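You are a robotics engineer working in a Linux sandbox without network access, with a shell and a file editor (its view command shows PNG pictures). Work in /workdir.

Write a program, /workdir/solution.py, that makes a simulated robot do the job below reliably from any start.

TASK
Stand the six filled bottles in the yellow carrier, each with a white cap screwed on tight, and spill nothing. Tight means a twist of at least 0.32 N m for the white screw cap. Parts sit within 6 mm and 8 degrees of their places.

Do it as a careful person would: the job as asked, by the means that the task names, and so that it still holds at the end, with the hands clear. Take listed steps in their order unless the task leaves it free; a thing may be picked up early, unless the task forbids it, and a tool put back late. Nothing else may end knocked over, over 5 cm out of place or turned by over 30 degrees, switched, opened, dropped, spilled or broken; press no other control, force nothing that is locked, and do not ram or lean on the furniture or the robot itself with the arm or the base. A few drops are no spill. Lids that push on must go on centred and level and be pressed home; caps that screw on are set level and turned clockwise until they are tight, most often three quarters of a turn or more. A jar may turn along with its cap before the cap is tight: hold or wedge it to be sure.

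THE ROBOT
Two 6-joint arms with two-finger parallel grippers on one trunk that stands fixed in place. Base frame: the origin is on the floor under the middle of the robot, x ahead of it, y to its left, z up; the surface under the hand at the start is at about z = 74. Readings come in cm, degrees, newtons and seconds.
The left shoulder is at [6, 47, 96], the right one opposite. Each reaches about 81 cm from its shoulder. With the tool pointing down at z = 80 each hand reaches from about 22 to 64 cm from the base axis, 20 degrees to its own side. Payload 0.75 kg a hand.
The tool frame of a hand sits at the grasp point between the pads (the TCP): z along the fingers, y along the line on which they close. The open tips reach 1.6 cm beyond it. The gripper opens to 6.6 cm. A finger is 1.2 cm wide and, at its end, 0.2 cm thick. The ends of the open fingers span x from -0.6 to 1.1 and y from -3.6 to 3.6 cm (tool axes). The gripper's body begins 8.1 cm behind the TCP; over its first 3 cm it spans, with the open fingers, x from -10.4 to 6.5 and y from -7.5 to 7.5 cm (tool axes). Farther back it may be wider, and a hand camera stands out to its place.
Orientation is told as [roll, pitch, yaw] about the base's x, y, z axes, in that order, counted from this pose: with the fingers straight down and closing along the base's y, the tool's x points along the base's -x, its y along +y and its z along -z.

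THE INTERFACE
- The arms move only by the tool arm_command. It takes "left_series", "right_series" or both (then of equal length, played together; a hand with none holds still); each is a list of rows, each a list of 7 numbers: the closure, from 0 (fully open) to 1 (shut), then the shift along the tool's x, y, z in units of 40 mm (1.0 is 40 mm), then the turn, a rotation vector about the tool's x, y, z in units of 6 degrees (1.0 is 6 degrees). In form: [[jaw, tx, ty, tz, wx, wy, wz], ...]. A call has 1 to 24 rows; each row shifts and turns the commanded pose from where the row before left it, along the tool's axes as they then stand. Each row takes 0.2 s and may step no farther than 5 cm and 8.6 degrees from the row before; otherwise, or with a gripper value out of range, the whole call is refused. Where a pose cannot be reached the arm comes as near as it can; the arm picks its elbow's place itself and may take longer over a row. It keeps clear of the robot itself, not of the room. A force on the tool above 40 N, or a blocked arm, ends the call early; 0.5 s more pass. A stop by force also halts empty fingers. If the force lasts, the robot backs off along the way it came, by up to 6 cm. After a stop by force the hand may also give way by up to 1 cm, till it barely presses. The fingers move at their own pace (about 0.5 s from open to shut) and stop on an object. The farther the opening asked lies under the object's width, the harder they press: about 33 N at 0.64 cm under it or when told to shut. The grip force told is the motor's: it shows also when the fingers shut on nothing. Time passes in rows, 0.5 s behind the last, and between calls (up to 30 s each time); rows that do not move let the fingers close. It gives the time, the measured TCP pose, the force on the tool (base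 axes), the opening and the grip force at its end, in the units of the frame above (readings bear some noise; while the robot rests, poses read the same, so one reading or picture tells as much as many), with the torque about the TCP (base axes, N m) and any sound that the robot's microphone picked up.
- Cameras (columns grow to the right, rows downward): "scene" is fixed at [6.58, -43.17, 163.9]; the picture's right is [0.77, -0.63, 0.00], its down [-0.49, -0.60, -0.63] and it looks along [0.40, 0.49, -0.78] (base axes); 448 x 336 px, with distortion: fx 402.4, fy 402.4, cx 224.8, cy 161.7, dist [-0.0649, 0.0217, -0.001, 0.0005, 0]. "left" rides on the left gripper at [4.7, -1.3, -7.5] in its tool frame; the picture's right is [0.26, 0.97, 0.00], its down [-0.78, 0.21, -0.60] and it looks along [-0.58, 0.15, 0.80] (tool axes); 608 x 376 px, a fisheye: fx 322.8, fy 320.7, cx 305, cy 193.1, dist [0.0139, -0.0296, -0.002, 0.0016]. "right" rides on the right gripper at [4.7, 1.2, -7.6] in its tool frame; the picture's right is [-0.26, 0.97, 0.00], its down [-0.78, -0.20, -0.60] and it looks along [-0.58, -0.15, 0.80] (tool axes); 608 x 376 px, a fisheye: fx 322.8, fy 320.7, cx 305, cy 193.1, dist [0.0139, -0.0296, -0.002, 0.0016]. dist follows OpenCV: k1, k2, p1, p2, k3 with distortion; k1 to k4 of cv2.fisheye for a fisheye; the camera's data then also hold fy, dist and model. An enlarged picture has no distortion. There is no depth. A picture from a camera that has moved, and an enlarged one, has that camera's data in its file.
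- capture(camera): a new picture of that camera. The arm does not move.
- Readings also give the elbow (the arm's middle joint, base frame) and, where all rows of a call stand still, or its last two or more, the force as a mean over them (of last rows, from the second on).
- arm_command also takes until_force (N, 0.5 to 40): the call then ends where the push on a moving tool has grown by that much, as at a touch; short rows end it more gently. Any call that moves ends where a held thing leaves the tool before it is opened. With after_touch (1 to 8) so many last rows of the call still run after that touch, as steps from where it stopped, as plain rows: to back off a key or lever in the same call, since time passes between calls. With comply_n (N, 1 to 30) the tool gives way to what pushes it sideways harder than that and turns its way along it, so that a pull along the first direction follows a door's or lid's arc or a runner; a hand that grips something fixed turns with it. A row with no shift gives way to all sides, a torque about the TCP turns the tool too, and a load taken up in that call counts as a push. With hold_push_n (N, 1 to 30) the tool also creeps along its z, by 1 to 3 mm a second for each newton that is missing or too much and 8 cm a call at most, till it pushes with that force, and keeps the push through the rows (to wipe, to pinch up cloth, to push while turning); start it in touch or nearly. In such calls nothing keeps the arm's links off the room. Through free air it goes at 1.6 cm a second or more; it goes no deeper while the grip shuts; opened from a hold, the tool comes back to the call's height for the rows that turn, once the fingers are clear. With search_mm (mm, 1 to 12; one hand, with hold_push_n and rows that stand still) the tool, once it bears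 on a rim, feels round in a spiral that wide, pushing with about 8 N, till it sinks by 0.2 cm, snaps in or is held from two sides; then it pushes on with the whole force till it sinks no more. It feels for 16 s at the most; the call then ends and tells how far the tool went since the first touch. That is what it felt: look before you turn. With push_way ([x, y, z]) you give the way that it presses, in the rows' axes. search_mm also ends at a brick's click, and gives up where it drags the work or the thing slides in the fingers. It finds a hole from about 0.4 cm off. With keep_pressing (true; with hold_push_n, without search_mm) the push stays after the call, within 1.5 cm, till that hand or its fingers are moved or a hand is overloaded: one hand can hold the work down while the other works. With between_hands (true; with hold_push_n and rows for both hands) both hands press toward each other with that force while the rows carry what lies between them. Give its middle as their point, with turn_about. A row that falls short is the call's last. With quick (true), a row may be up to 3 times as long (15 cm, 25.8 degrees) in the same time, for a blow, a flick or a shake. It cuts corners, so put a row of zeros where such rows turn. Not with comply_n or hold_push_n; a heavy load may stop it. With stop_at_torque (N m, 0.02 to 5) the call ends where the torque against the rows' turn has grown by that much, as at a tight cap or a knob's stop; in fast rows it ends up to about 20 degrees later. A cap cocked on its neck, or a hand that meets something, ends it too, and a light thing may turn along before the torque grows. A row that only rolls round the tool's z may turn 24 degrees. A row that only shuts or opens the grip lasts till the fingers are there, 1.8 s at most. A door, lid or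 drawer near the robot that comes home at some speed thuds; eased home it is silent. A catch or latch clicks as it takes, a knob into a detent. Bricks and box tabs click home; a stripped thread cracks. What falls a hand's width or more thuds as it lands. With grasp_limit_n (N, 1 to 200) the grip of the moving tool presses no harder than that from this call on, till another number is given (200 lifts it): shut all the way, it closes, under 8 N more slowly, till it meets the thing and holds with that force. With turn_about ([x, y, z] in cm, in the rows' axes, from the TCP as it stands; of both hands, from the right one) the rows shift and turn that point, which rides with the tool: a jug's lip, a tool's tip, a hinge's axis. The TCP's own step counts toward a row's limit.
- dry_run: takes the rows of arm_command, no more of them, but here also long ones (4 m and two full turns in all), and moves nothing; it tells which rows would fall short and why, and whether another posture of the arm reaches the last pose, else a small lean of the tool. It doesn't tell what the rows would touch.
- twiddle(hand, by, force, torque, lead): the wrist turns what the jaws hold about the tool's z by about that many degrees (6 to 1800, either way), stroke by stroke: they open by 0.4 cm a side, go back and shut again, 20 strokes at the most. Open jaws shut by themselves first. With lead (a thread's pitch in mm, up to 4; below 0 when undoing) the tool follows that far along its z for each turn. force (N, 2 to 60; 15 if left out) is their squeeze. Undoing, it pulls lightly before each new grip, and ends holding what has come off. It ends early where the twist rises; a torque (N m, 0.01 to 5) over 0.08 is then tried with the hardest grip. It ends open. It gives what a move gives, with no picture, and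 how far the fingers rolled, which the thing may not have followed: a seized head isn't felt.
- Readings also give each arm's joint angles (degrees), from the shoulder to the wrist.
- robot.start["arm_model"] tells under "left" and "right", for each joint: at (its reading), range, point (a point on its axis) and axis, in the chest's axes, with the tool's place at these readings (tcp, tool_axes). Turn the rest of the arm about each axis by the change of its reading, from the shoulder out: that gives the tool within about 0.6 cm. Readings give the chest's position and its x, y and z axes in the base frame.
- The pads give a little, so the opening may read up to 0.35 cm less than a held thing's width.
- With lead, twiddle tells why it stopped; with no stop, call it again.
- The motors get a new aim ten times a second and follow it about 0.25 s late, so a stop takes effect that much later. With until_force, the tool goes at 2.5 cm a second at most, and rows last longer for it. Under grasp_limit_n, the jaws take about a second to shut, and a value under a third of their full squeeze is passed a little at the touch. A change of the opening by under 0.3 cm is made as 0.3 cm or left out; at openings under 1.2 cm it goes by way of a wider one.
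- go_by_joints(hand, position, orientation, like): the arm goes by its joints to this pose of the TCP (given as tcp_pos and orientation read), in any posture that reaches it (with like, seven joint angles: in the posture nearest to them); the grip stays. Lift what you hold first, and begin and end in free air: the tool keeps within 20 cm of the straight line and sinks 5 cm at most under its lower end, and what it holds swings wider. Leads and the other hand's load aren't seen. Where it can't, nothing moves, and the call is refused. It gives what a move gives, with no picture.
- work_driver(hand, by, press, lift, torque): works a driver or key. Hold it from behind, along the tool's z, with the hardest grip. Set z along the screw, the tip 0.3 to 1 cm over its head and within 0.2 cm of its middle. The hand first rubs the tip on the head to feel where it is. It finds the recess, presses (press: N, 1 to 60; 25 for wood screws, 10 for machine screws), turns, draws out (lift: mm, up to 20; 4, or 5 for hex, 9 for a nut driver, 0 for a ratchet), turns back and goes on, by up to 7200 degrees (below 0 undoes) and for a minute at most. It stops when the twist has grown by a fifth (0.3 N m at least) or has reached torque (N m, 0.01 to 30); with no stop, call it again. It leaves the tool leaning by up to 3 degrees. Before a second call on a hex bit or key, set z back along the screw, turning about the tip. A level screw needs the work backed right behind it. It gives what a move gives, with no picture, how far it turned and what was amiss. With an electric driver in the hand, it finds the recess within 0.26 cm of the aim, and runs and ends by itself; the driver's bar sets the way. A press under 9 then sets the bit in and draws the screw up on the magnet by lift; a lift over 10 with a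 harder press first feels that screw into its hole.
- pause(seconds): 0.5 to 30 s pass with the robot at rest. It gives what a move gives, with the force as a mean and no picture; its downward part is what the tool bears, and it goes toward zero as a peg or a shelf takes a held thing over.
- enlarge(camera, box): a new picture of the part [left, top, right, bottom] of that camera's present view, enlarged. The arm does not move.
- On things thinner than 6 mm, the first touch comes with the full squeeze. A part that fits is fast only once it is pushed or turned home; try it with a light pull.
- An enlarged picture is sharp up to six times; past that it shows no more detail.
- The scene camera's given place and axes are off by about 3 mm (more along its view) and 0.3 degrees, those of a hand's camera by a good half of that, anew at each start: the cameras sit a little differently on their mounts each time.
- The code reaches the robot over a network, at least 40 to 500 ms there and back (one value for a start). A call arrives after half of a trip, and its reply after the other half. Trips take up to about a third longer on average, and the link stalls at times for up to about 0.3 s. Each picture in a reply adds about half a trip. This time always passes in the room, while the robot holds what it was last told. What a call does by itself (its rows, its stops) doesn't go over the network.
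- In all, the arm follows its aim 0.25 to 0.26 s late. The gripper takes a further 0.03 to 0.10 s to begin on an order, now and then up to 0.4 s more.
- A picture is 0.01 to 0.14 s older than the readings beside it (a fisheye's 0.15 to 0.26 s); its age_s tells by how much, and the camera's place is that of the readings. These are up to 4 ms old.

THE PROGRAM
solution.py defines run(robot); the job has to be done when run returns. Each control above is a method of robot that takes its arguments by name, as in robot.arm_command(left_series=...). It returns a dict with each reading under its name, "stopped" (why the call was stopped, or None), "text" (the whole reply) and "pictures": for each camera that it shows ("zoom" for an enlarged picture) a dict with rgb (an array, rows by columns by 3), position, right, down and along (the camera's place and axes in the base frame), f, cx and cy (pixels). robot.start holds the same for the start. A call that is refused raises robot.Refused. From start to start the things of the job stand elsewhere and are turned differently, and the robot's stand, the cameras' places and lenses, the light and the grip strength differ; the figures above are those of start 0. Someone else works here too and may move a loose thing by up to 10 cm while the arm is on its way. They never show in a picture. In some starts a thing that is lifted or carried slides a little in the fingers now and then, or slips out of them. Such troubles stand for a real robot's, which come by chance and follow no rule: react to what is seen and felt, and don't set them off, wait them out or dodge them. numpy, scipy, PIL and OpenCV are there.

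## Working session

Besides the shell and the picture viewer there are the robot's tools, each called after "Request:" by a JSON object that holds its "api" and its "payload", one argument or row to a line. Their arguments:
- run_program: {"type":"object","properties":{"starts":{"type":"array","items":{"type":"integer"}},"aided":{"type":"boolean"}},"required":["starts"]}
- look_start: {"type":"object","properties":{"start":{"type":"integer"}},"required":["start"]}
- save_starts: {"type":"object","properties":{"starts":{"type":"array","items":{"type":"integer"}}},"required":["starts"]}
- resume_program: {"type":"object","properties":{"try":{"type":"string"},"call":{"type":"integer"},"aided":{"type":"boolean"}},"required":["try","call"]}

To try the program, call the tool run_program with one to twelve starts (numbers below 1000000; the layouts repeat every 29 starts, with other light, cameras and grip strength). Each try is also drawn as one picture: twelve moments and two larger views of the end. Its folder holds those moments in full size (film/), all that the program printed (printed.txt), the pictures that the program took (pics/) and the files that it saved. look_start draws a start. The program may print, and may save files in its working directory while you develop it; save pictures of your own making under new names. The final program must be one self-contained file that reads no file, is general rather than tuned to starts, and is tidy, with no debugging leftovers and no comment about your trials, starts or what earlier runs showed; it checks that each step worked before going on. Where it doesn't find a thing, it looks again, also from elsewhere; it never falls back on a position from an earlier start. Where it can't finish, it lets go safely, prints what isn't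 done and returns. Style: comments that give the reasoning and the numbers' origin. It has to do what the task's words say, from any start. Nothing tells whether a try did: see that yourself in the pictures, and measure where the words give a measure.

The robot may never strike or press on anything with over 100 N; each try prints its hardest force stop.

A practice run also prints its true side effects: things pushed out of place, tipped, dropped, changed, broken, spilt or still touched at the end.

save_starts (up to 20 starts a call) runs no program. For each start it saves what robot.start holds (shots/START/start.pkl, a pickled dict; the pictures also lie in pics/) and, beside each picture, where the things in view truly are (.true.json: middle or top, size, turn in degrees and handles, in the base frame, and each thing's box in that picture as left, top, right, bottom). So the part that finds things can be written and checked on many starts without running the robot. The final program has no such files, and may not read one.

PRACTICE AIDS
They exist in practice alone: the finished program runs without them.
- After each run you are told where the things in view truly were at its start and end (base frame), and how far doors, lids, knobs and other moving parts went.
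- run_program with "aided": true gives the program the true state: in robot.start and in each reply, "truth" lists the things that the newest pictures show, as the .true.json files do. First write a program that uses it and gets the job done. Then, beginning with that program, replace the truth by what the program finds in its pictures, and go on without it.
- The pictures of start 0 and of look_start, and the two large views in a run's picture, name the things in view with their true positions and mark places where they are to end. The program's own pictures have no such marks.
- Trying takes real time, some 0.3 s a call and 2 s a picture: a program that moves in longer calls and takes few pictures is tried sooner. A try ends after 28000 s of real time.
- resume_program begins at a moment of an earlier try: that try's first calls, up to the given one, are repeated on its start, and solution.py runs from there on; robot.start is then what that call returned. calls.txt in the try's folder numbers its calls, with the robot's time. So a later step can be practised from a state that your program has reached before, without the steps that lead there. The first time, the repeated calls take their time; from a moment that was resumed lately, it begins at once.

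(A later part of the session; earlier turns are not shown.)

Request:
{"api": "run_program", "payload": {
  "starts": [21,19,26,54,50,10,23,24,29,30,33,35],
  "aided": true
}}

```text
start 21: the program ran to its end; ended at 1393 s after 828 calls; force stops 0; side effects: none; picture: runs/024_start21/film.png
truly, at the start (base frame, cm): filled bottle middle [56.6, 15.5, 86.7], turned -110.0 degrees; filled bottle middle [51.4, 26.1, 86.7], turned -53.0 degrees; filled bottle middle [39.3, 20.5, 86.7], turned -75.0 degrees; filled bottle middle [54.6, -21.5, 86.7], turned -90.0 degrees; filled bottle middle [51.6, -31.0, 86.7], turned -90.0 degrees; filled bottle middle [44.6, -24.0, 86.7], turned -90.0 degrees; white screw cap middle [32.9, -11.5, 75.7], turned 176.0 degrees; white screw cap middle [30.7, 22.2, 75.7], turned 46.0 degrees; white screw cap middle [36.8, -18.6, 75.7], turned -41.0 degrees; white screw cap middle [30.9, -1.1, 75.7], turned 89.0 degrees; white screw cap middle [31.0, -26.6, 75.7], turned 41.0 degrees; blue water sample middle [44.6, -39.5, 75.4], turned -178.0 degrees; bottle carrier middle [49.6, -4.0, 79.6], turned -90.0 degrees; grey work board middle [44.1, -4.0, 74.5], turned -90.0 degrees; brown sample box left front ear middle [35.9, -48.2, 74.1], turned to -0.0 degrees (shut 90.0, open 0.0); brown sample box left side middle [44.9, -48.2, 74.1], turned to 0.0 degrees (shut 90.0, open 0.0)
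truly, at the end (base frame, cm): filled bottle middle [46.0, -11.1, 87.2], turned -154.0 degrees; filled bottle middle [53.0, -3.8, 87.2], turned -132.0 degrees; filled bottle middle [53.3, 3.3, 87.2], turned -59.0 degrees; filled bottle middle [46.2, 3.2, 87.2], turned -45.0 degrees; filled bottle middle [46.2, -3.7, 87.2], turned -62.0 degrees; filled bottle middle [53.4, -11.5, 87.2], turned -93.0 degrees; white screw cap middle [46.2, 3.2, 98.5], turned -34.0 degrees; white screw cap middle [53.0, -3.8, 98.5], turned -172.0 degrees; white screw cap middle [53.4, -11.5, 98.5], turned 92.0 degrees; white screw cap middle [53.3, 3.3, 98.5], turned -82.0 degrees; white screw cap middle [46.2, -3.7, 98.5], turned -67.0 degrees; white screw cap middle [46.0, -11.1, 98.5], turned 82.0 degrees
truly, parts that move: brown sample box left front ear turns from 90 (shut) to 0 (open) degrees: -0 at the start, -0 to -0 on the way, -0 at the end; brown sample box left side turns from 90 (shut) to 0 (open) degrees: 0 at the start, 0 to 0 on the way, 0 at the end; brown sample box left back ear turns from 90 (shut) to 0 (open) degrees: 0 at the start, 0 to 0 on the way, 0 at the end; brown sample box left lid wing turns from 90 (shut) to 0 (open) degrees: 0 at the start, 0 to 0 on the way, 0 at the end
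Done.
filled 6 real 2457

start 19: the program ran to its end; ended at 1837 s after 946 calls; force stops 0; side effects: none; picture: runs/024_start19/film.png
truly, at the start (base frame, cm): filled bottle middle [54.6, 18.5, 86.7], turned -90.0 degrees; filled bottle middle [58.5, 38.6, 85.7], turned -174.0 degrees; filled bottle middle [43.8, 25.1, 86.7], turned -165.0 degrees; filled bottle middle [56.2, -17.7, 86.7], turned -2.0 degrees; filled bottle middle [51.6, -26.0, 86.7], turned -90.0 degrees; filled bottle middle [42.6, -18.6, 86.7], turned 165.0 degrees; white screw cap middle [47.5, 18.3, 75.7], turned -89.0 degrees; white screw cap middle [37.1, 14.6, 75.7], turned -123.0 degrees; white screw cap middle [32.1, 25.6, 75.7], turned -56.0 degrees; white screw cap middle [36.0, -0.5, 75.7], turned 22.0 degrees; white screw cap middle [35.1, -20.2, 75.7], turned -178.0 degrees; bottle carrier middle [49.6, 1.0, 79.6], turned -90.0 degrees; grey work board middle [44.1, 1.0, 74.5], turned -90.0 degrees; blue water sample middle [44.6, -34.5, 75.4], turned -178.0 degrees; brown sample box left front ear middle [35.9, -43.2, 74.1], turned to -0.0 degrees (shut 90.0, open 0.0); brown sample box left side middle [44.9, -43.2, 74.1], turned to 0.0 degrees (shut 90.0, open 0.0)
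truly, at the end (base frame, cm): filled bottle middle [46.0, 8.2, 87.2], turned -104.0 degrees; filled bottle middle [46.2, -6.1, 87.2], turned 113.0 degrees; filled bottle middle [53.4, 8.3, 87.2], turned -177.0 degrees; filled bottle middle [53.5, -6.4, 87.2], turned 7.0 degrees; filled bottle middle [46.0, 0.9, 87.2], turned -61.0 degrees; filled bottle middle [53.2, 1.1, 87.2], turned 165.0 degrees; white screw cap middle [46.0, 8.2, 98.5], turned 124.0 degrees; white screw cap middle [46.0, 0.9, 98.5], turned -24.0 degrees; white screw cap middle [53.4, 8.3, 98.5], turned 84.0 degrees; white screw cap middle [53.2, 1.1, 98.5], turned -147.0 degrees; white screw cap middle [46.2, -6.1, 98.5], turned 68.0 degrees; white screw cap middle [53.5, -6.4, 98.5], turned 27.0 degrees
truly, parts that move: brown sample box left front ear turns from 90 (shut) to 0 (open) degrees: -0 at the start, -0 to -0 on the way, -0 at the end; brown sample box left side turns from 90 (shut) to 0 (open) degrees: 0 at the start, 0 to 0 on the way, 0 at the end; brown sample box left back ear turns from 90 (shut) to 0 (open) degrees: 0 at the start, 0 to 0 on the way, 0 at the end; brown sample box left lid wing turns from 90 (shut) to 0 (open) degrees: 0 at the start, 0 to 0 on the way, 0 at the end; brown sample box front wall turns from 90 (shut) to 0 (open) degrees: -0 at the start, -0 to -0 on the way, -0 at the end
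Looking again: no way to go on is found
Done.
filled 6 real 2907

start 26: the program ran to its end; ended at 386 s after 180 calls; force stops 0; side effects: six bottle is still touched; six cap is still touched; picture: runs/024_start26/film.png
truly, at the start (base frame, cm): filled bottle middle [53.7, 7.2, 86.7], turned -17.0 degrees; filled bottle middle [52.5, 21.7, 86.7], turned 75.0 degrees; filled bottle middle [44.6, 11.0, 86.7], turned -90.0 degrees; filled bottle middle [54.6, -26.5, 86.7], turned -90.0 degrees; filled bottle middle [59.1, -35.3, 86.7], turned 17.0 degrees; filled bottle middle [43.1, -29.7, 86.7], turned -137.0 degrees; white screw cap middle [34.5, 14.3, 75.7], turned 101.0 degrees; white screw cap middle [30.6, -25.2, 75.7], turned -24.0 degrees; white screw cap middle [30.4, -13.8, 75.7], turned 57.0 degrees; white screw cap middle [38.3, 3.0, 75.7], turned 149.0 degrees; white screw cap middle [34.9, -33.7, 75.7], turned -123.0 degrees; white screw cap middle [31.8, -5.2, 75.7], turned -16.0 degrees; grey work board middle [44.1, -9.0, 74.5], turned -90.0 degrees; bottle carrier middle [49.6, -9.0, 79.6], turned -90.0 degrees; blue water sample middle [44.7, -44.5, 75.4], turned -178.0 degrees; six-pack leaflet middle [74.7, -7.3, 87.3], turned -91.0 degrees
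truly, at the end (base frame, cm): filled bottle middle [53.7, 7.2, 86.7], turned -17.0 degrees; filled bottle middle [52.5, 21.7, 86.7], turned 75.0 degrees; filled bottle middle [41.8, 14.3, 86.9], turned -80.0 degrees; filled bottle middle [54.6, -26.5, 86.7], turned -90.0 degrees; filled bottle middle [59.1, -35.3, 86.7], turned 17.0 degrees; filled bottle middle [43.1, -29.7, 86.7], turned -137.0 degrees; white screw cap middle [34.5, 14.3, 75.7], turned 101.0 degrees; white screw cap middle [30.6, -25.2, 75.7], turned -24.0 degrees; white screw cap middle [30.4, -13.8, 75.7], turned 57.0 degrees; white screw cap middle [38.3, 3.0, 75.7], turned 149.0 degrees; white screw cap middle [34.9, -33.7, 75.7], turned -123.0 degrees; white screw cap middle [42.6, 15.0, 98.4], turned 122.0 degrees; bottle carrier middle [49.6, -9.0, 79.6], turned -90.0 degrees; grey work board middle [44.1, -9.0, 74.5], turned -90.0 degrees; six-pack leaflet middle [74.7, -7.3, 87.3], turned -91.0 degrees
truly, parts that move: brown sample box left front ear turns from 90 (shut) to 0 (open) degrees: -0 at the start, -0 to -0 on the way, -0 at the end; brown sample box left side turns from 90 (shut) to 0 (open) degrees: 0 at the start, 0 to 0 on the way, 0 at the end; brown sample box left back ear turns from 90 (shut) to 0 (open) degrees: 0 at the start, 0 to 0 on the way, 0 at the end
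Looking again: the left arm was stopped: stopped in row 5 (left hand): the arm was blocked; the commanded pose is now the measured one
Looking again: the right arm was stopped: stopped in row 5 (right hand): the arm was blocked; the commanded pose is now the measured one
Looking again: the right arm was stopped: stopped in row 5 (right hand): the arm was blocked; the commanded pose is now the measured one
Looking again: the right arm was stopped: stopped in row 5 (right hand): the arm was blocked; the commanded pose is now the measured one
Looking again: the right arm was stopped: stopped in row 5 (right hand): the arm was blocked; the commanded pose is now the measured one
Looking again: the right arm was stopped: stopped in row 5 (right hand): the arm was blocked; the commanded pose is now the measured one
Looking again: the right arm was stopped: stopped in row 5 (right hand): the arm was blocked; the commanded pose is now the measured one
Looking again: the right arm was stopped: stopped in row 5 (right hand): the arm was blocked; the commanded pose is now the measured one
Looking again: the right arm was stopped: stopped in row 5 (right hand): the arm was blocked; the commanded pose is now the measured one
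Looking again: the right arm was stopped: stopped in row 5 (right hand): the arm was blocked; the commanded pose is now the measured one
Not done: 6 of the bottles are not capped and in the carrier.
filled 0 real 605

start 54: the program ran to its end; ended at 1382 s after 808 calls; force stops 0; side effects: none; picture: runs/024_start54/film.png
truly, at the start (base frame, cm): filled bottle middle [59.6, 13.5, 86.7], turned -90.0 degrees; filled bottle middle [58.8, 25.7, 86.7], turned 155.0 degrees; filled bottle middle [49.0, 14.0, 86.7], turned 15.0 degrees; filled bottle middle [59.6, -21.5, 86.7], turned -90.0 degrees; filled bottle middle [56.6, -31.0, 86.7], turned -90.0 degrees; filled bottle middle [49.6, -24.0, 86.7], turned -90.0 degrees; white screw cap middle [41.3, -0.6, 75.7], turned 21.0 degrees; white screw cap middle [35.3, -4.9, 75.7], turned 127.0 degrees; white screw cap middle [35.0, 6.5, 75.7], turned -162.0 degrees; white screw cap middle [40.2, 12.6, 75.7], turned -133.0 degrees; white screw cap middle [36.2, -26.4, 75.7], turned -30.0 degrees; white screw cap middle [43.9, -31.0, 75.7], turned 157.0 degrees; grey work board middle [49.1, -4.0, 74.5], turned -90.0 degrees; bottle carrier middle [54.6, -4.0, 79.6], turned -90.0 degrees; blue water sample middle [49.6, -39.5, 75.4], turned -178.0 degrees
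truly, at the end (base frame, cm): filled bottle middle [51.0, -4.1, 87.2], turned -135.0 degrees; filled bottle middle [51.2, -11.2, 87.2], turned 160.0 degrees; filled bottle middle [58.3, 3.2, 87.2], turned -14.0 degrees; filled bottle middle [58.2, -11.3, 87.2], turned -66.0 degrees; filled bottle middle [50.9, 3.4, 87.2], turned -42.0 degrees; filled bottle middle [58.6, -4.3, 87.2], turned -52.0 degrees; white screw cap middle [58.6, -4.3, 98.5], turned -108.0 degrees; white screw cap middle [58.2, -11.3, 98.5], turned -77.0 degrees; white screw cap middle [58.3, 3.2, 98.5], turned 26.0 degrees; white screw cap middle [51.2, -11.2, 98.5], turned 49.0 degrees; white screw cap middle [51.0, -4.1, 98.5], turned 108.0 degrees; white screw cap middle [50.9, 3.4, 98.5], turned 49.0 degrees
truly, parts that move: brown sample box left front ear turns from 90 (shut) to 0 (open) degrees: -0 at the start, -0 to -0 on the way, -0 at the end; brown sample box left side turns from 90 (shut) to 0 (open) degrees: 0 at the start, 0 to 0 on the way, 0 at the end; brown sample box left back ear turns from 90 (shut) to 0 (open) degrees: 0 at the start, 0 to 0 on the way, 0 at the end; brown sample box left lid wing turns from 90 (shut) to 0 (open) degrees: 0 at the start, 0 to 0 on the way, 0 at the end; brown sample box inner wall turns from 90 (shut) to 0 (open) degrees: 0 at the start, 0 to 0 on the way, 0 at the end; brown sample box front wall turns from 90 (shut) to 0 (open) degrees: -0 at the start, -0 to -0 on the way, -0 at the end; brown sample box wall top turns from 90 (shut) to 0 (open) degrees: -0 at the start, -0 to -0 on the way, -0 at the end; brown sample box right side turns from 90 (shut) to 0 (open) degrees: 0 at the start, 0 to 0 on the way, 0 at the end
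Done.
filled 6 real 2515

start 50: the program ran to its end; ended at 1826 s after 966 calls; force stops 0; side effects: none; picture: runs/024_start50/film.png
truly, at the start (base frame, cm): filled bottle middle [56.6, 15.5, 86.7], turned -110.0 degrees; filled bottle middle [51.4, 26.1, 86.7], turned -53.0 degrees; filled bottle middle [39.3, 20.5, 86.7], turned -75.0 degrees; filled bottle middle [54.6, -21.5, 86.7], turned -90.0 degrees; filled bottle middle [51.6, -31.0, 86.7], turned -90.0 degrees; filled bottle middle [44.6, -24.0, 86.7], turned -90.0 degrees; white screw cap middle [32.9, -11.5, 75.7], turned 176.0 degrees; white screw cap middle [30.7, 22.2, 75.7], turned 46.0 degrees; white screw cap middle [36.8, -18.6, 75.7], turned -41.0 degrees; white screw cap middle [30.9, -1.1, 75.7], turned 89.0 degrees; white screw cap middle [31.0, -26.6, 75.7], turned 41.0 degrees; white screw cap middle [60.2, -30.4, 75.4], turned 141.0 degrees; red water sample middle [38.6, -78.5, 75.4], turned 174.0 degrees; brown sample box right front ear middle [35.9, -68.8, 74.1], turned to -0.0 degrees (shut 90.0, open 0.0); brown sample box right side middle [44.9, -68.8, 74.1], turned to 0.0 degrees (shut 90.0, open 0.0); brown sample box inner wall middle [31.2, -58.5, 74.1], turned to 0.0 degrees (shut 90.0, open 0.0)
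truly, at the end (base frame, cm): filled bottle middle [46.2, -11.4, 87.2], turned -157.0 degrees; filled bottle middle [53.5, -4.3, 87.2], turned -133.0 degrees; filled bottle middle [53.3, 3.2, 87.2], turned -57.0 degrees; filled bottle middle [46.1, 3.3, 87.2], turned -49.0 degrees; filled bottle middle [46.2, -4.0, 87.2], turned -59.0 degrees; filled bottle middle [53.3, -11.1, 87.2], turned -90.0 degrees; white screw cap middle [46.1, 3.3, 98.5], turned -42.0 degrees; white screw cap middle [53.5, -4.3, 98.5], turned -175.0 degrees; white screw cap middle [53.3, -11.1, 98.5], turned 102.0 degrees; white screw cap middle [53.3, 3.2, 98.5], turned -78.0 degrees; white screw cap middle [46.2, -4.0, 98.5], turned -59.0 degrees; white screw cap middle [46.2, -11.4, 98.5], turned 98.0 degrees
truly, parts that move: brown sample box right front ear turns from 90 (shut) to 0 (open) degrees: -0 at the start, -0 to -0 on the way, -0 at the end; brown sample box right side turns from 90 (shut) to 0 (open) degrees: 0 at the start, 0 to 0 on the way, 0 at the end; brown sample box inner wall turns from 90 (shut) to 0 (open) degrees: 0 at the start, 0 to 0 on the way, 0 at the end; brown sample box left front ear turns from 90 (shut) to 0 (open) degrees: -0 at the start, -0 to -0 on the way, -0 at the end; brown sample box left side turns from 90 (shut) to 0 (open) degrees: 0 at the start, 0 to 0 on the way, 0 at the end; brown sample box left back ear turns from 90 (shut) to 0 (open) degrees: 0 at the start, 0 to 0 on the way, 0 at the end; brown sample box left lid wing turns from 90 (shut) to 0 (open) degrees: 0 at the start, 0 to 0 on the way, 0 at the end; brown sample box back wall turns from 90 (shut) to 0 (open) degrees: -0 at the start, -0 to -0 on the way, -0 at the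 end
Looking again: no way to go on is found
Done.
filled 6 real 3197

start 10: the program ran to its end; ended at 1715 s after 912 calls; force stops 0; side effects: none; picture: runs/024_start10/film.png
truly, at the start (base frame, cm): filled bottle middle [59.6, 8.5, 86.7], turned -90.0 degrees; filled bottle middle [58.4, 20.4, 86.7], turned 163.0 degrees; filled bottle middle [48.6, 16.4, 86.7], turned -4.0 degrees; filled bottle middle [60.7, -24.8, 86.7], turned 92.0 degrees; filled bottle middle [59.4, -35.4, 86.7], turned -25.0 degrees; filled bottle middle [46.8, -34.7, 86.7], turned -38.0 degrees; white screw cap middle [35.2, 15.7, 75.7], turned -93.0 degrees; white screw cap middle [39.9, 13.0, 75.7], turned 85.0 degrees; white screw cap middle [53.8, -24.9, 75.7], turned 140.0 degrees; white screw cap middle [36.3, -15.2, 75.7], turned -67.0 degrees; white screw cap middle [40.7, 1.3, 75.7], turned 4.0 degrees; white screw cap middle [45.3, -26.5, 75.7], turned 84.0 degrees; grey work board middle [49.1, -9.0, 74.5], turned -90.0 degrees; bottle carrier middle [54.6, -9.0, 79.6], turned -90.0 degrees; blue water sample middle [49.6, -44.5, 75.4], turned -178.0 degrees
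truly, at the end (base frame, cm): filled bottle middle [50.9, -9.1, 87.2], turned -31.0 degrees; filled bottle middle [51.3, -16.2, 87.2], turned 164.0 degrees; filled bottle middle [51.0, -1.6, 87.2], turned -37.0 degrees; filled bottle middle [58.0, -8.7, 87.2], turned 121.0 degrees; filled bottle middle [58.0, -16.1, 87.2], turned -12.0 degrees; filled bottle middle [58.2, -1.5, 87.2], turned -43.0 degrees; white screw cap middle [51.3, -16.2, 98.5], turned 11.0 degrees; white screw cap middle [50.9, -9.1, 98.5], turned -85.0 degrees; white screw cap middle [58.0, -8.7, 98.5], turned -110.0 degrees; white screw cap middle [51.0, -1.6, 98.5], turned 82.0 degrees; white screw cap middle [58.0, -16.1, 98.5], turned -170.0 degrees; white screw cap middle [58.2, -1.5, 98.5], turned -156.0 degrees
truly, parts that move: brown sample box left front ear turns from 90 (shut) to 0 (open) degrees: -0 at the start, -0 to -0 on the way, -0 at the end; brown sample box left side turns from 90 (shut) to 0 (open) degrees: 0 at the start, 0 to 0 on the way, 0 at the end; brown sample box left back ear turns from 90 (shut) to 0 (open) degrees: 0 at the start, 0 to 0 on the way, 0 at the end; brown sample box front wall turns from 90 (shut) to 0 (open) degrees: -0 at the start, -0 to -0 on the way, -0 at the end; brown sample box wall top turns from 90 (shut) to 0 (open) degrees: -0 at the start, -0 to -0 on the way, -0 at the end; brown sample box left lid wing turns from 90 (shut) to 0 (open) degrees: 0 at the start, 0 to 0 on the way, 0 at the end
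Done.
filled 6 real 2982

start 23: the program ran to its end; ended at 1696 s after 952 calls; force stops 0; side effects: none; picture: runs/024_start23/film.png
truly, at the start (base frame, cm): filled bottle middle [52.4, 8.9, 86.7], turned 67.0 degrees; filled bottle middle [57.5, 28.6, 85.7], turned 160.0 degrees; filled bottle middle [34.7, 16.0, 86.7], turned -57.0 degrees; filled bottle middle [54.6, -26.5, 86.7], turned -90.0 degrees; filled bottle middle [48.0, -35.8, 86.7], turned 74.0 degrees; filled bottle middle [45.8, -25.6, 86.7], turned -64.0 degrees; white screw cap middle [32.2, 0.2, 75.7], turned 90.0 degrees; white screw cap middle [38.2, -0.9, 75.7], turned 11.0 degrees; white screw cap middle [44.3, 9.1, 75.7], turned -7.0 degrees; white screw cap middle [31.3, -6.5, 75.7], turned -14.0 degrees; white screw cap middle [31.8, -32.2, 75.7], turned -48.0 degrees; white screw cap middle [37.1, -12.5, 75.7], turned -109.0 degrees; grey work board middle [44.1, -9.0, 74.5], turned -90.0 degrees; bottle carrier middle [49.6, -9.0, 79.6], turned -90.0 degrees
truly, at the end (base frame, cm): filled bottle middle [45.7, -1.9, 87.2], turned 68.0 degrees; filled bottle middle [46.4, -16.6, 87.2], turned 88.0 degrees; filled bottle middle [53.1, -1.8, 87.2], turned -55.0 degrees; filled bottle middle [45.9, -8.8, 87.2], turned -86.0 degrees; filled bottle middle [53.1, -16.2, 87.2], turned 81.0 degrees; filled bottle middle [53.2, -8.9, 87.2], turned -70.0 degrees; white screw cap middle [45.7, -1.9, 98.5], turned -70.0 degrees; white screw cap middle [46.4, -16.6, 98.5], turned -16.0 degrees; white screw cap middle [45.9, -8.8, 98.5], turned 60.0 degrees; white screw cap middle [53.1, -1.8, 98.5], turned 138.0 degrees; white screw cap middle [53.2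, -8.9, 98.5], turned 98.0 degrees; white screw cap middle [53.1, -16.2, 98.5], turned 63.0 degrees
truly, parts that move: brown sample box left front ear turns from 90 (shut) to 0 (open) degrees: -0 at the start, -0 to -0 on the way, -0 at the end; brown sample box left side turns from 90 (shut) to 0 (open) degrees: 0 at the start, 0 to 0 on the way, 0 at the end; brown sample box left back ear turns from 90 (shut) to 0 (open) degrees: 0 at the start, 0 to 0 on the way, 0 at the end
Looking again: the cap is not where it should be
Looking again: the right arm was stopped: stopped in row 7 (right hand): the held thing left the tool; the commanded pose is now the measured one
Done.
filled 6 real 2875

start 24: the program ran to its end; ended at 1443 s after 756 calls; force stops 0; side effects: none; picture: runs/024_start24/film.png
truly, at the start (base frame, cm): filled bottle middle [57.0, 18.0, 86.7], turned 163.0 degrees; filled bottle middle [59.2, 27.8, 86.7], turned 137.0 degrees; filled bottle middle [35.1, 18.5, 86.7], turned 170.0 degrees; filled bottle middle [54.6, -16.5, 86.7], turned -90.0 degrees; filled bottle middle [55.5, -25.3, 86.7], turned -105.0 degrees; filled bottle middle [40.3, -21.8, 86.7], turned 169.0 degrees; white screw cap middle [36.8, 27.3, 75.7], turned -81.0 degrees; white screw cap middle [45.7, 21.1, 75.7], turned -98.0 degrees; white screw cap middle [35.9, 1.9, 75.7], turned 115.0 degrees; white screw cap middle [33.1, -21.7, 75.7], turned -85.0 degrees; white screw cap middle [30.2, -9.6, 75.7], turned 127.0 degrees; white screw cap middle [37.1, -11.6, 75.7], turned 60.0 degrees; bottle carrier middle [49.6, 1.0, 79.6], turned -90.0 degrees; grey work board middle [44.1, 1.0, 74.5], turned -90.0 degrees; blue water sample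 middle [44.7, -34.5, 75.4], turned -178.0 degrees; brown sample box left front ear middle [35.9, -43.2, 74.1], turned to -0.0 degrees (shut 90.0, open 0.0)
truly, at the end (base frame, cm): filled bottle middle [46.3, 1.2, 87.2], turned 131.0 degrees; filled bottle middle [46.0, 8.3, 87.2], turned 108.0 degrees; filled bottle middle [53.3, 8.2, 87.2], turned 179.0 degrees; filled bottle middle [53.1, -6.0, 87.2], turned -79.0 degrees; filled bottle middle [46.1, -6.2, 87.2], turned -100.0 degrees; filled bottle middle [53.1, 1.1, 87.2], turned -179.0 degrees; white screw cap middle [46.3, 1.2, 98.5], turned 36.0 degrees; white screw cap middle [53.3, 8.2, 98.5], turned 85.0 degrees; white screw cap middle [53.1, 1.1, 98.5], turned -45.0 degrees; white screw cap middle [46.1, -6.2, 98.5], turned 111.0 degrees; white screw cap middle [53.1, -6.0, 98.5], turned 179.0 degrees; white screw cap middle [46.0, 8.3, 98.5], turned -127.0 degrees
truly, parts that move: brown sample box left front ear turns from 90 (shut) to 0 (open) degrees: -0 at the start, -0 to -0 on the way, -0 at the end; brown sample box left side turns from 90 (shut) to 0 (open) degrees: 0 at the start, 0 to 0 on the way, 0 at the end; brown sample box left back ear turns from 90 (shut) to 0 (open) degrees: 0 at the start, 0 to 0 on the way, 0 at the end; brown sample box left lid wing turns from 90 (shut) to 0 (open) degrees: 0 at the start, 0 to 0 on the way, 0 at the end
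Done.
filled 6 real 3232

start 29: the program ran to its end; ended at 1992 s after 1076 calls; force stops 0; side effects: none; picture: runs/024_start29/film.png
truly, at the start (base frame, cm): filled bottle middle [54.6, 18.5, 86.7], turned -90.0 degrees; filled bottle middle [54.1, 38.5, 85.7], turned -49.0 degrees; filled bottle middle [45.3, 17.9, 86.7], turned 104.0 degrees; filled bottle middle [50.4, -15.6, 86.7], turned -166.0 degrees; filled bottle middle [56.2, -25.5, 86.7], turned -45.0 degrees; filled bottle middle [37.8, -16.2, 86.7], turned 70.0 degrees; white screw cap middle [29.5, 1.1, 75.7], turned 98.0 degrees; white screw cap middle [37.4, 13.5, 75.7], turned -100.0 degrees; white screw cap middle [36.5, 5.4, 75.7], turned 70.0 degrees; white screw cap middle [31.3, 5.8, 75.7], turned -88.0 degrees; white screw cap middle [38.1, -23.6, 75.7], turned -163.0 degrees; white screw cap middle [32.5, -4.3, 75.7], turned -128.0 degrees; grey work board middle [44.1, 1.0, 74.5], turned -90.0 degrees; bottle carrier middle [49.6, 1.0, 79.6], turned -90.0 degrees; blue water sample middle [44.6, -34.5, 75.4], turned -178.0 degrees
truly, at the end (base frame, cm): filled bottle middle [46.2, 8.3, 87.2], turned -114.0 degrees; filled bottle middle [46.3, -6.5, 87.2], turned -84.0 degrees; filled bottle middle [53.1, 8.3, 87.2], turned 105.0 degrees; filled bottle middle [53.1, -6.1, 87.2], turned -176.0 degrees; filled bottle middle [46.1, 1.1, 87.2], turned -21.0 degrees; filled bottle middle [53.0, 1.3, 87.2], turned 63.0 degrees; white screw cap middle [53.1, -6.1, 98.5], turned 2.0 degrees; white screw cap middle [46.2, 8.3, 98.5], turned 33.0 degrees; white screw cap middle [46.3, -6.5, 98.5], turned 29.0 degrees; white screw cap middle [53.1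, 8.3, 98.5], turned 130.0 degrees; white screw cap middle [46.1, 1.1, 98.5], turned -23.0 degrees; white screw cap middle [53.0, 1.3, 98.5], turned -99.0 degrees
truly, parts that move: brown sample box left front ear turns from 90 (shut) to 0 (open) degrees: -0 at the start, -0 to -0 on the way, -0 at the end; brown sample box left side turns from 90 (shut) to 0 (open) degrees: 0 at the start, 0 to 0 on the way, 0 at the end; brown sample box left back ear turns from 90 (shut) to 0 (open) degrees: 0 at the start, 0 to 0 on the way, 0 at the end; brown sample box left lid wing turns from 90 (shut) to 0 (open) degrees: 0 at the start, 0 to 0 on the way, 0 at the end; brown sample box front wall turns from 90 (shut) to 0 (open) degrees: -0 at the start, -0 to -0 on the way, -0 at the end; brown sample box inner wall turns from 90 (shut) to 0 (open) degrees: 0 at the start, 0 to 0 on the way, 0 at the end; brown sample box wall top turns from 90 (shut) to 0 (open) degrees: -0 at the start, -0 to -0 on the way, -0 at the end
Looking again: the left arm was stopped: stopped in row 5 (left hand): the held thing left the tool; the commanded pose is now the measured one
Looking again: the right arm was stopped: stopped in row 8 (right hand): the held thing left the tool; the commanded pose is now the measured one
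Looking again: the right arm was stopped: stopped in row 6 (right hand): the held thing left the tool; the commanded pose is now the measured one
Done.
filled 6 real 3170

start 30: the program ran to its end; ended at 1643 s after 875 calls; force stops 0; side effects: none; picture: runs/024_start30/film.png
truly, at the start (base frame, cm): filled bottle middle [61.9, 15.5, 86.7], turned -132.0 degrees; filled bottle middle [57.6, 33.5, 85.7], turned 105.0 degrees; filled bottle middle [49.6, 16.0, 86.7], turned -90.0 degrees; filled bottle middle [59.6, -21.5, 86.7], turned -90.0 degrees; filled bottle middle [56.6, -31.0, 86.7], turned -90.0 degrees; filled bottle middle [46.2, -25.0, 86.7], turned 116.0 degrees; white screw cap middle [34.4, 12.4, 75.7], turned -165.0 degrees; white screw cap middle [43.8, 7.3, 75.7], turned -117.0 degrees; white screw cap middle [34.7, 3.3, 75.7], turned 123.0 degrees; white screw cap middle [36.3, 18.4, 75.7], turned 69.0 degrees; white screw cap middle [36.5, -3.7, 75.7], turned -91.0 degrees; white screw cap middle [43.1, -13.5, 75.7], turned -103.0 degrees; grey work board middle [49.1, -4.0, 74.5], turned -90.0 degrees; bottle carrier middle [54.6, -4.0, 79.6], turned -90.0 degrees; blue water sample middle [49.7, -39.5, 75.4], turned -178.0 degrees; brown sample box left front ear middle [40.9, -48.2, 74.1], turned to -0.0 degrees (shut 90.0, open 0.0)
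truly, at the end (base frame, cm): filled bottle middle [58.4, -11.3, 87.2], turned -137.0 degrees; filled bottle middle [51.1, 3.5, 87.2], turned 74.0 degrees; filled bottle middle [58.3, 3.2, 87.2], turned -115.0 degrees; filled bottle middle [51.0, -11.2, 87.2], turned -75.0 degrees; filled bottle middle [51.0, -4.0, 87.2], turned -58.0 degrees; filled bottle middle [57.9, -3.9, 87.2], turned 138.0 degrees; white screw cap middle [51.1, 3.5, 98.5], turned -32.0 degrees; white screw cap middle [51.0, -4.0, 98.5], turned 90.0 degrees; white screw cap middle [57.9, -3.9, 98.5], turned -97.0 degrees; white screw cap middle [58.4, -11.3, 98.5], turned 174.0 degrees; white screw cap middle [58.3, 3.2, 98.5], turned 99.0 degrees; white screw cap middle [51.0, -11.2, 98.5], turned 85.0 degrees
truly, parts that move: brown sample box left front ear turns from 90 (shut) to 0 (open) degrees: -0 at the start, -0 to -0 on the way, -0 at the end; brown sample box left side turns from 90 (shut) to 0 (open) degrees: 0 at the start, 0 to 0 on the way, 0 at the end; brown sample box left back ear turns from 90 (shut) to 0 (open) degrees: 0 at the start, 0 to 0 on the way, 0 at the end; brown sample box front wall turns from 90 (shut) to 0 (open) degrees: -0 at the start, -0 to -0 on the way, -0 at the end; brown sample box inner wall turns from 90 (shut) to 0 (open) degrees: 0 at the start, 0 to 0 on the way, 0 at the end; brown sample box wall top turns from 90 (shut) to 0 (open) degrees: -0 at the start, -0 to -0 on the way, -0 at the end; brown sample box left lid wing turns from 90 (shut) to 0 (open) degrees: 0 at the start, 0 to 0 on the way, 0 at the end
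Done.
filled 6 real 2894

start 33: the program ran to its end; ended at 1518 s after 830 calls; force stops 0; side effects: none; picture: runs/024_start33/film.png
truly, at the start (base frame, cm): filled bottle middle [59.6, 3.5, 86.7], turned -90.0 degrees; filled bottle middle [59.3, 12.5, 86.7], turned -63.0 degrees; filled bottle middle [45.3, 4.9, 86.7], turned 167.0 degrees; filled bottle middle [52.8, -32.1, 86.7], turned 15.0 degrees; filled bottle middle [56.6, -41.0, 86.7], turned -90.0 degrees; filled bottle middle [43.5, -40.5, 86.7], turned -105.0 degrees; white screw cap middle [42.7, -4.8, 75.7], turned -128.0 degrees; white screw cap middle [35.8, -3.5, 75.7], turned -19.0 degrees; white screw cap middle [36.2, 12.7, 75.7], turned -32.0 degrees; white screw cap middle [41.1, -26.8, 75.7], turned -65.0 degrees; white screw cap middle [34.5, -34.3, 75.7], turned 180.0 degrees; white screw cap middle [43.0, -33.1, 75.7], turned 16.0 degrees; grey work board middle [49.1, -14.0, 74.5], turned -90.0 degrees; bottle carrier middle [54.6, -14.0, 79.6], turned -90.0 degrees; blue water sample middle [49.6, -49.5, 75.4], turned -178.0 degrees; brown sample box left front ear middle [40.9, -58.2, 74.1], turned to -0.0 degrees (shut 90.0, open 0.0)
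truly, at the end (base frame, cm): filled bottle middle [51.1, -13.9, 87.2], turned -116.0 degrees; filled bottle middle [50.9, -6.9, 87.2], turned -32.0 degrees; filled bottle middle [58.6, -6.7, 87.2], turned 154.0 degrees; filled bottle middle [58.4, -14.1, 87.2], turned 8.0 degrees; filled bottle middle [50.9, -21.1, 87.2], turned -88.0 degrees; filled bottle middle [58.3, -21.2, 87.2], turned -83.0 degrees; white screw cap middle [58.4, -14.1, 98.5], turned 55.0 degrees; white screw cap middle [50.9, -6.9, 98.5], turned 143.0 degrees; white screw cap middle [50.9, -21.1, 98.5], turned 65.0 degrees; white screw cap middle [58.6, -6.7, 98.5], turned 64.0 degrees; white screw cap middle [51.1, -13.9, 98.5], turned -23.0 degrees; white screw cap middle [58.3, -21.2, 98.5], turned 173.0 degrees
truly, parts that move: brown sample box left front ear turns from 90 (shut) to 0 (open) degrees: -0 at the start, -0 to -0 on the way, -0 at the end; brown sample box left side turns from 90 (shut) to 0 (open) degrees: 0 at the start, 0 to 0 on the way, 0 at the end; brown sample box left back ear turns from 90 (shut) to 0 (open) degrees: 0 at the start, 0 to 0 on the way, 0 at the end; brown sample box front wall turns from 90 (shut) to 0 (open) degrees: -0 at the start, -0 to -0 on the way, -0 at the end; brown sample box left lid wing turns from 90 (shut) to 0 (open) degrees: 0 at the start, 0 to 0 on the way, 0 at the end
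Done.
filled 6 real 2653

start 35: the simulator could not run this start; take another
```

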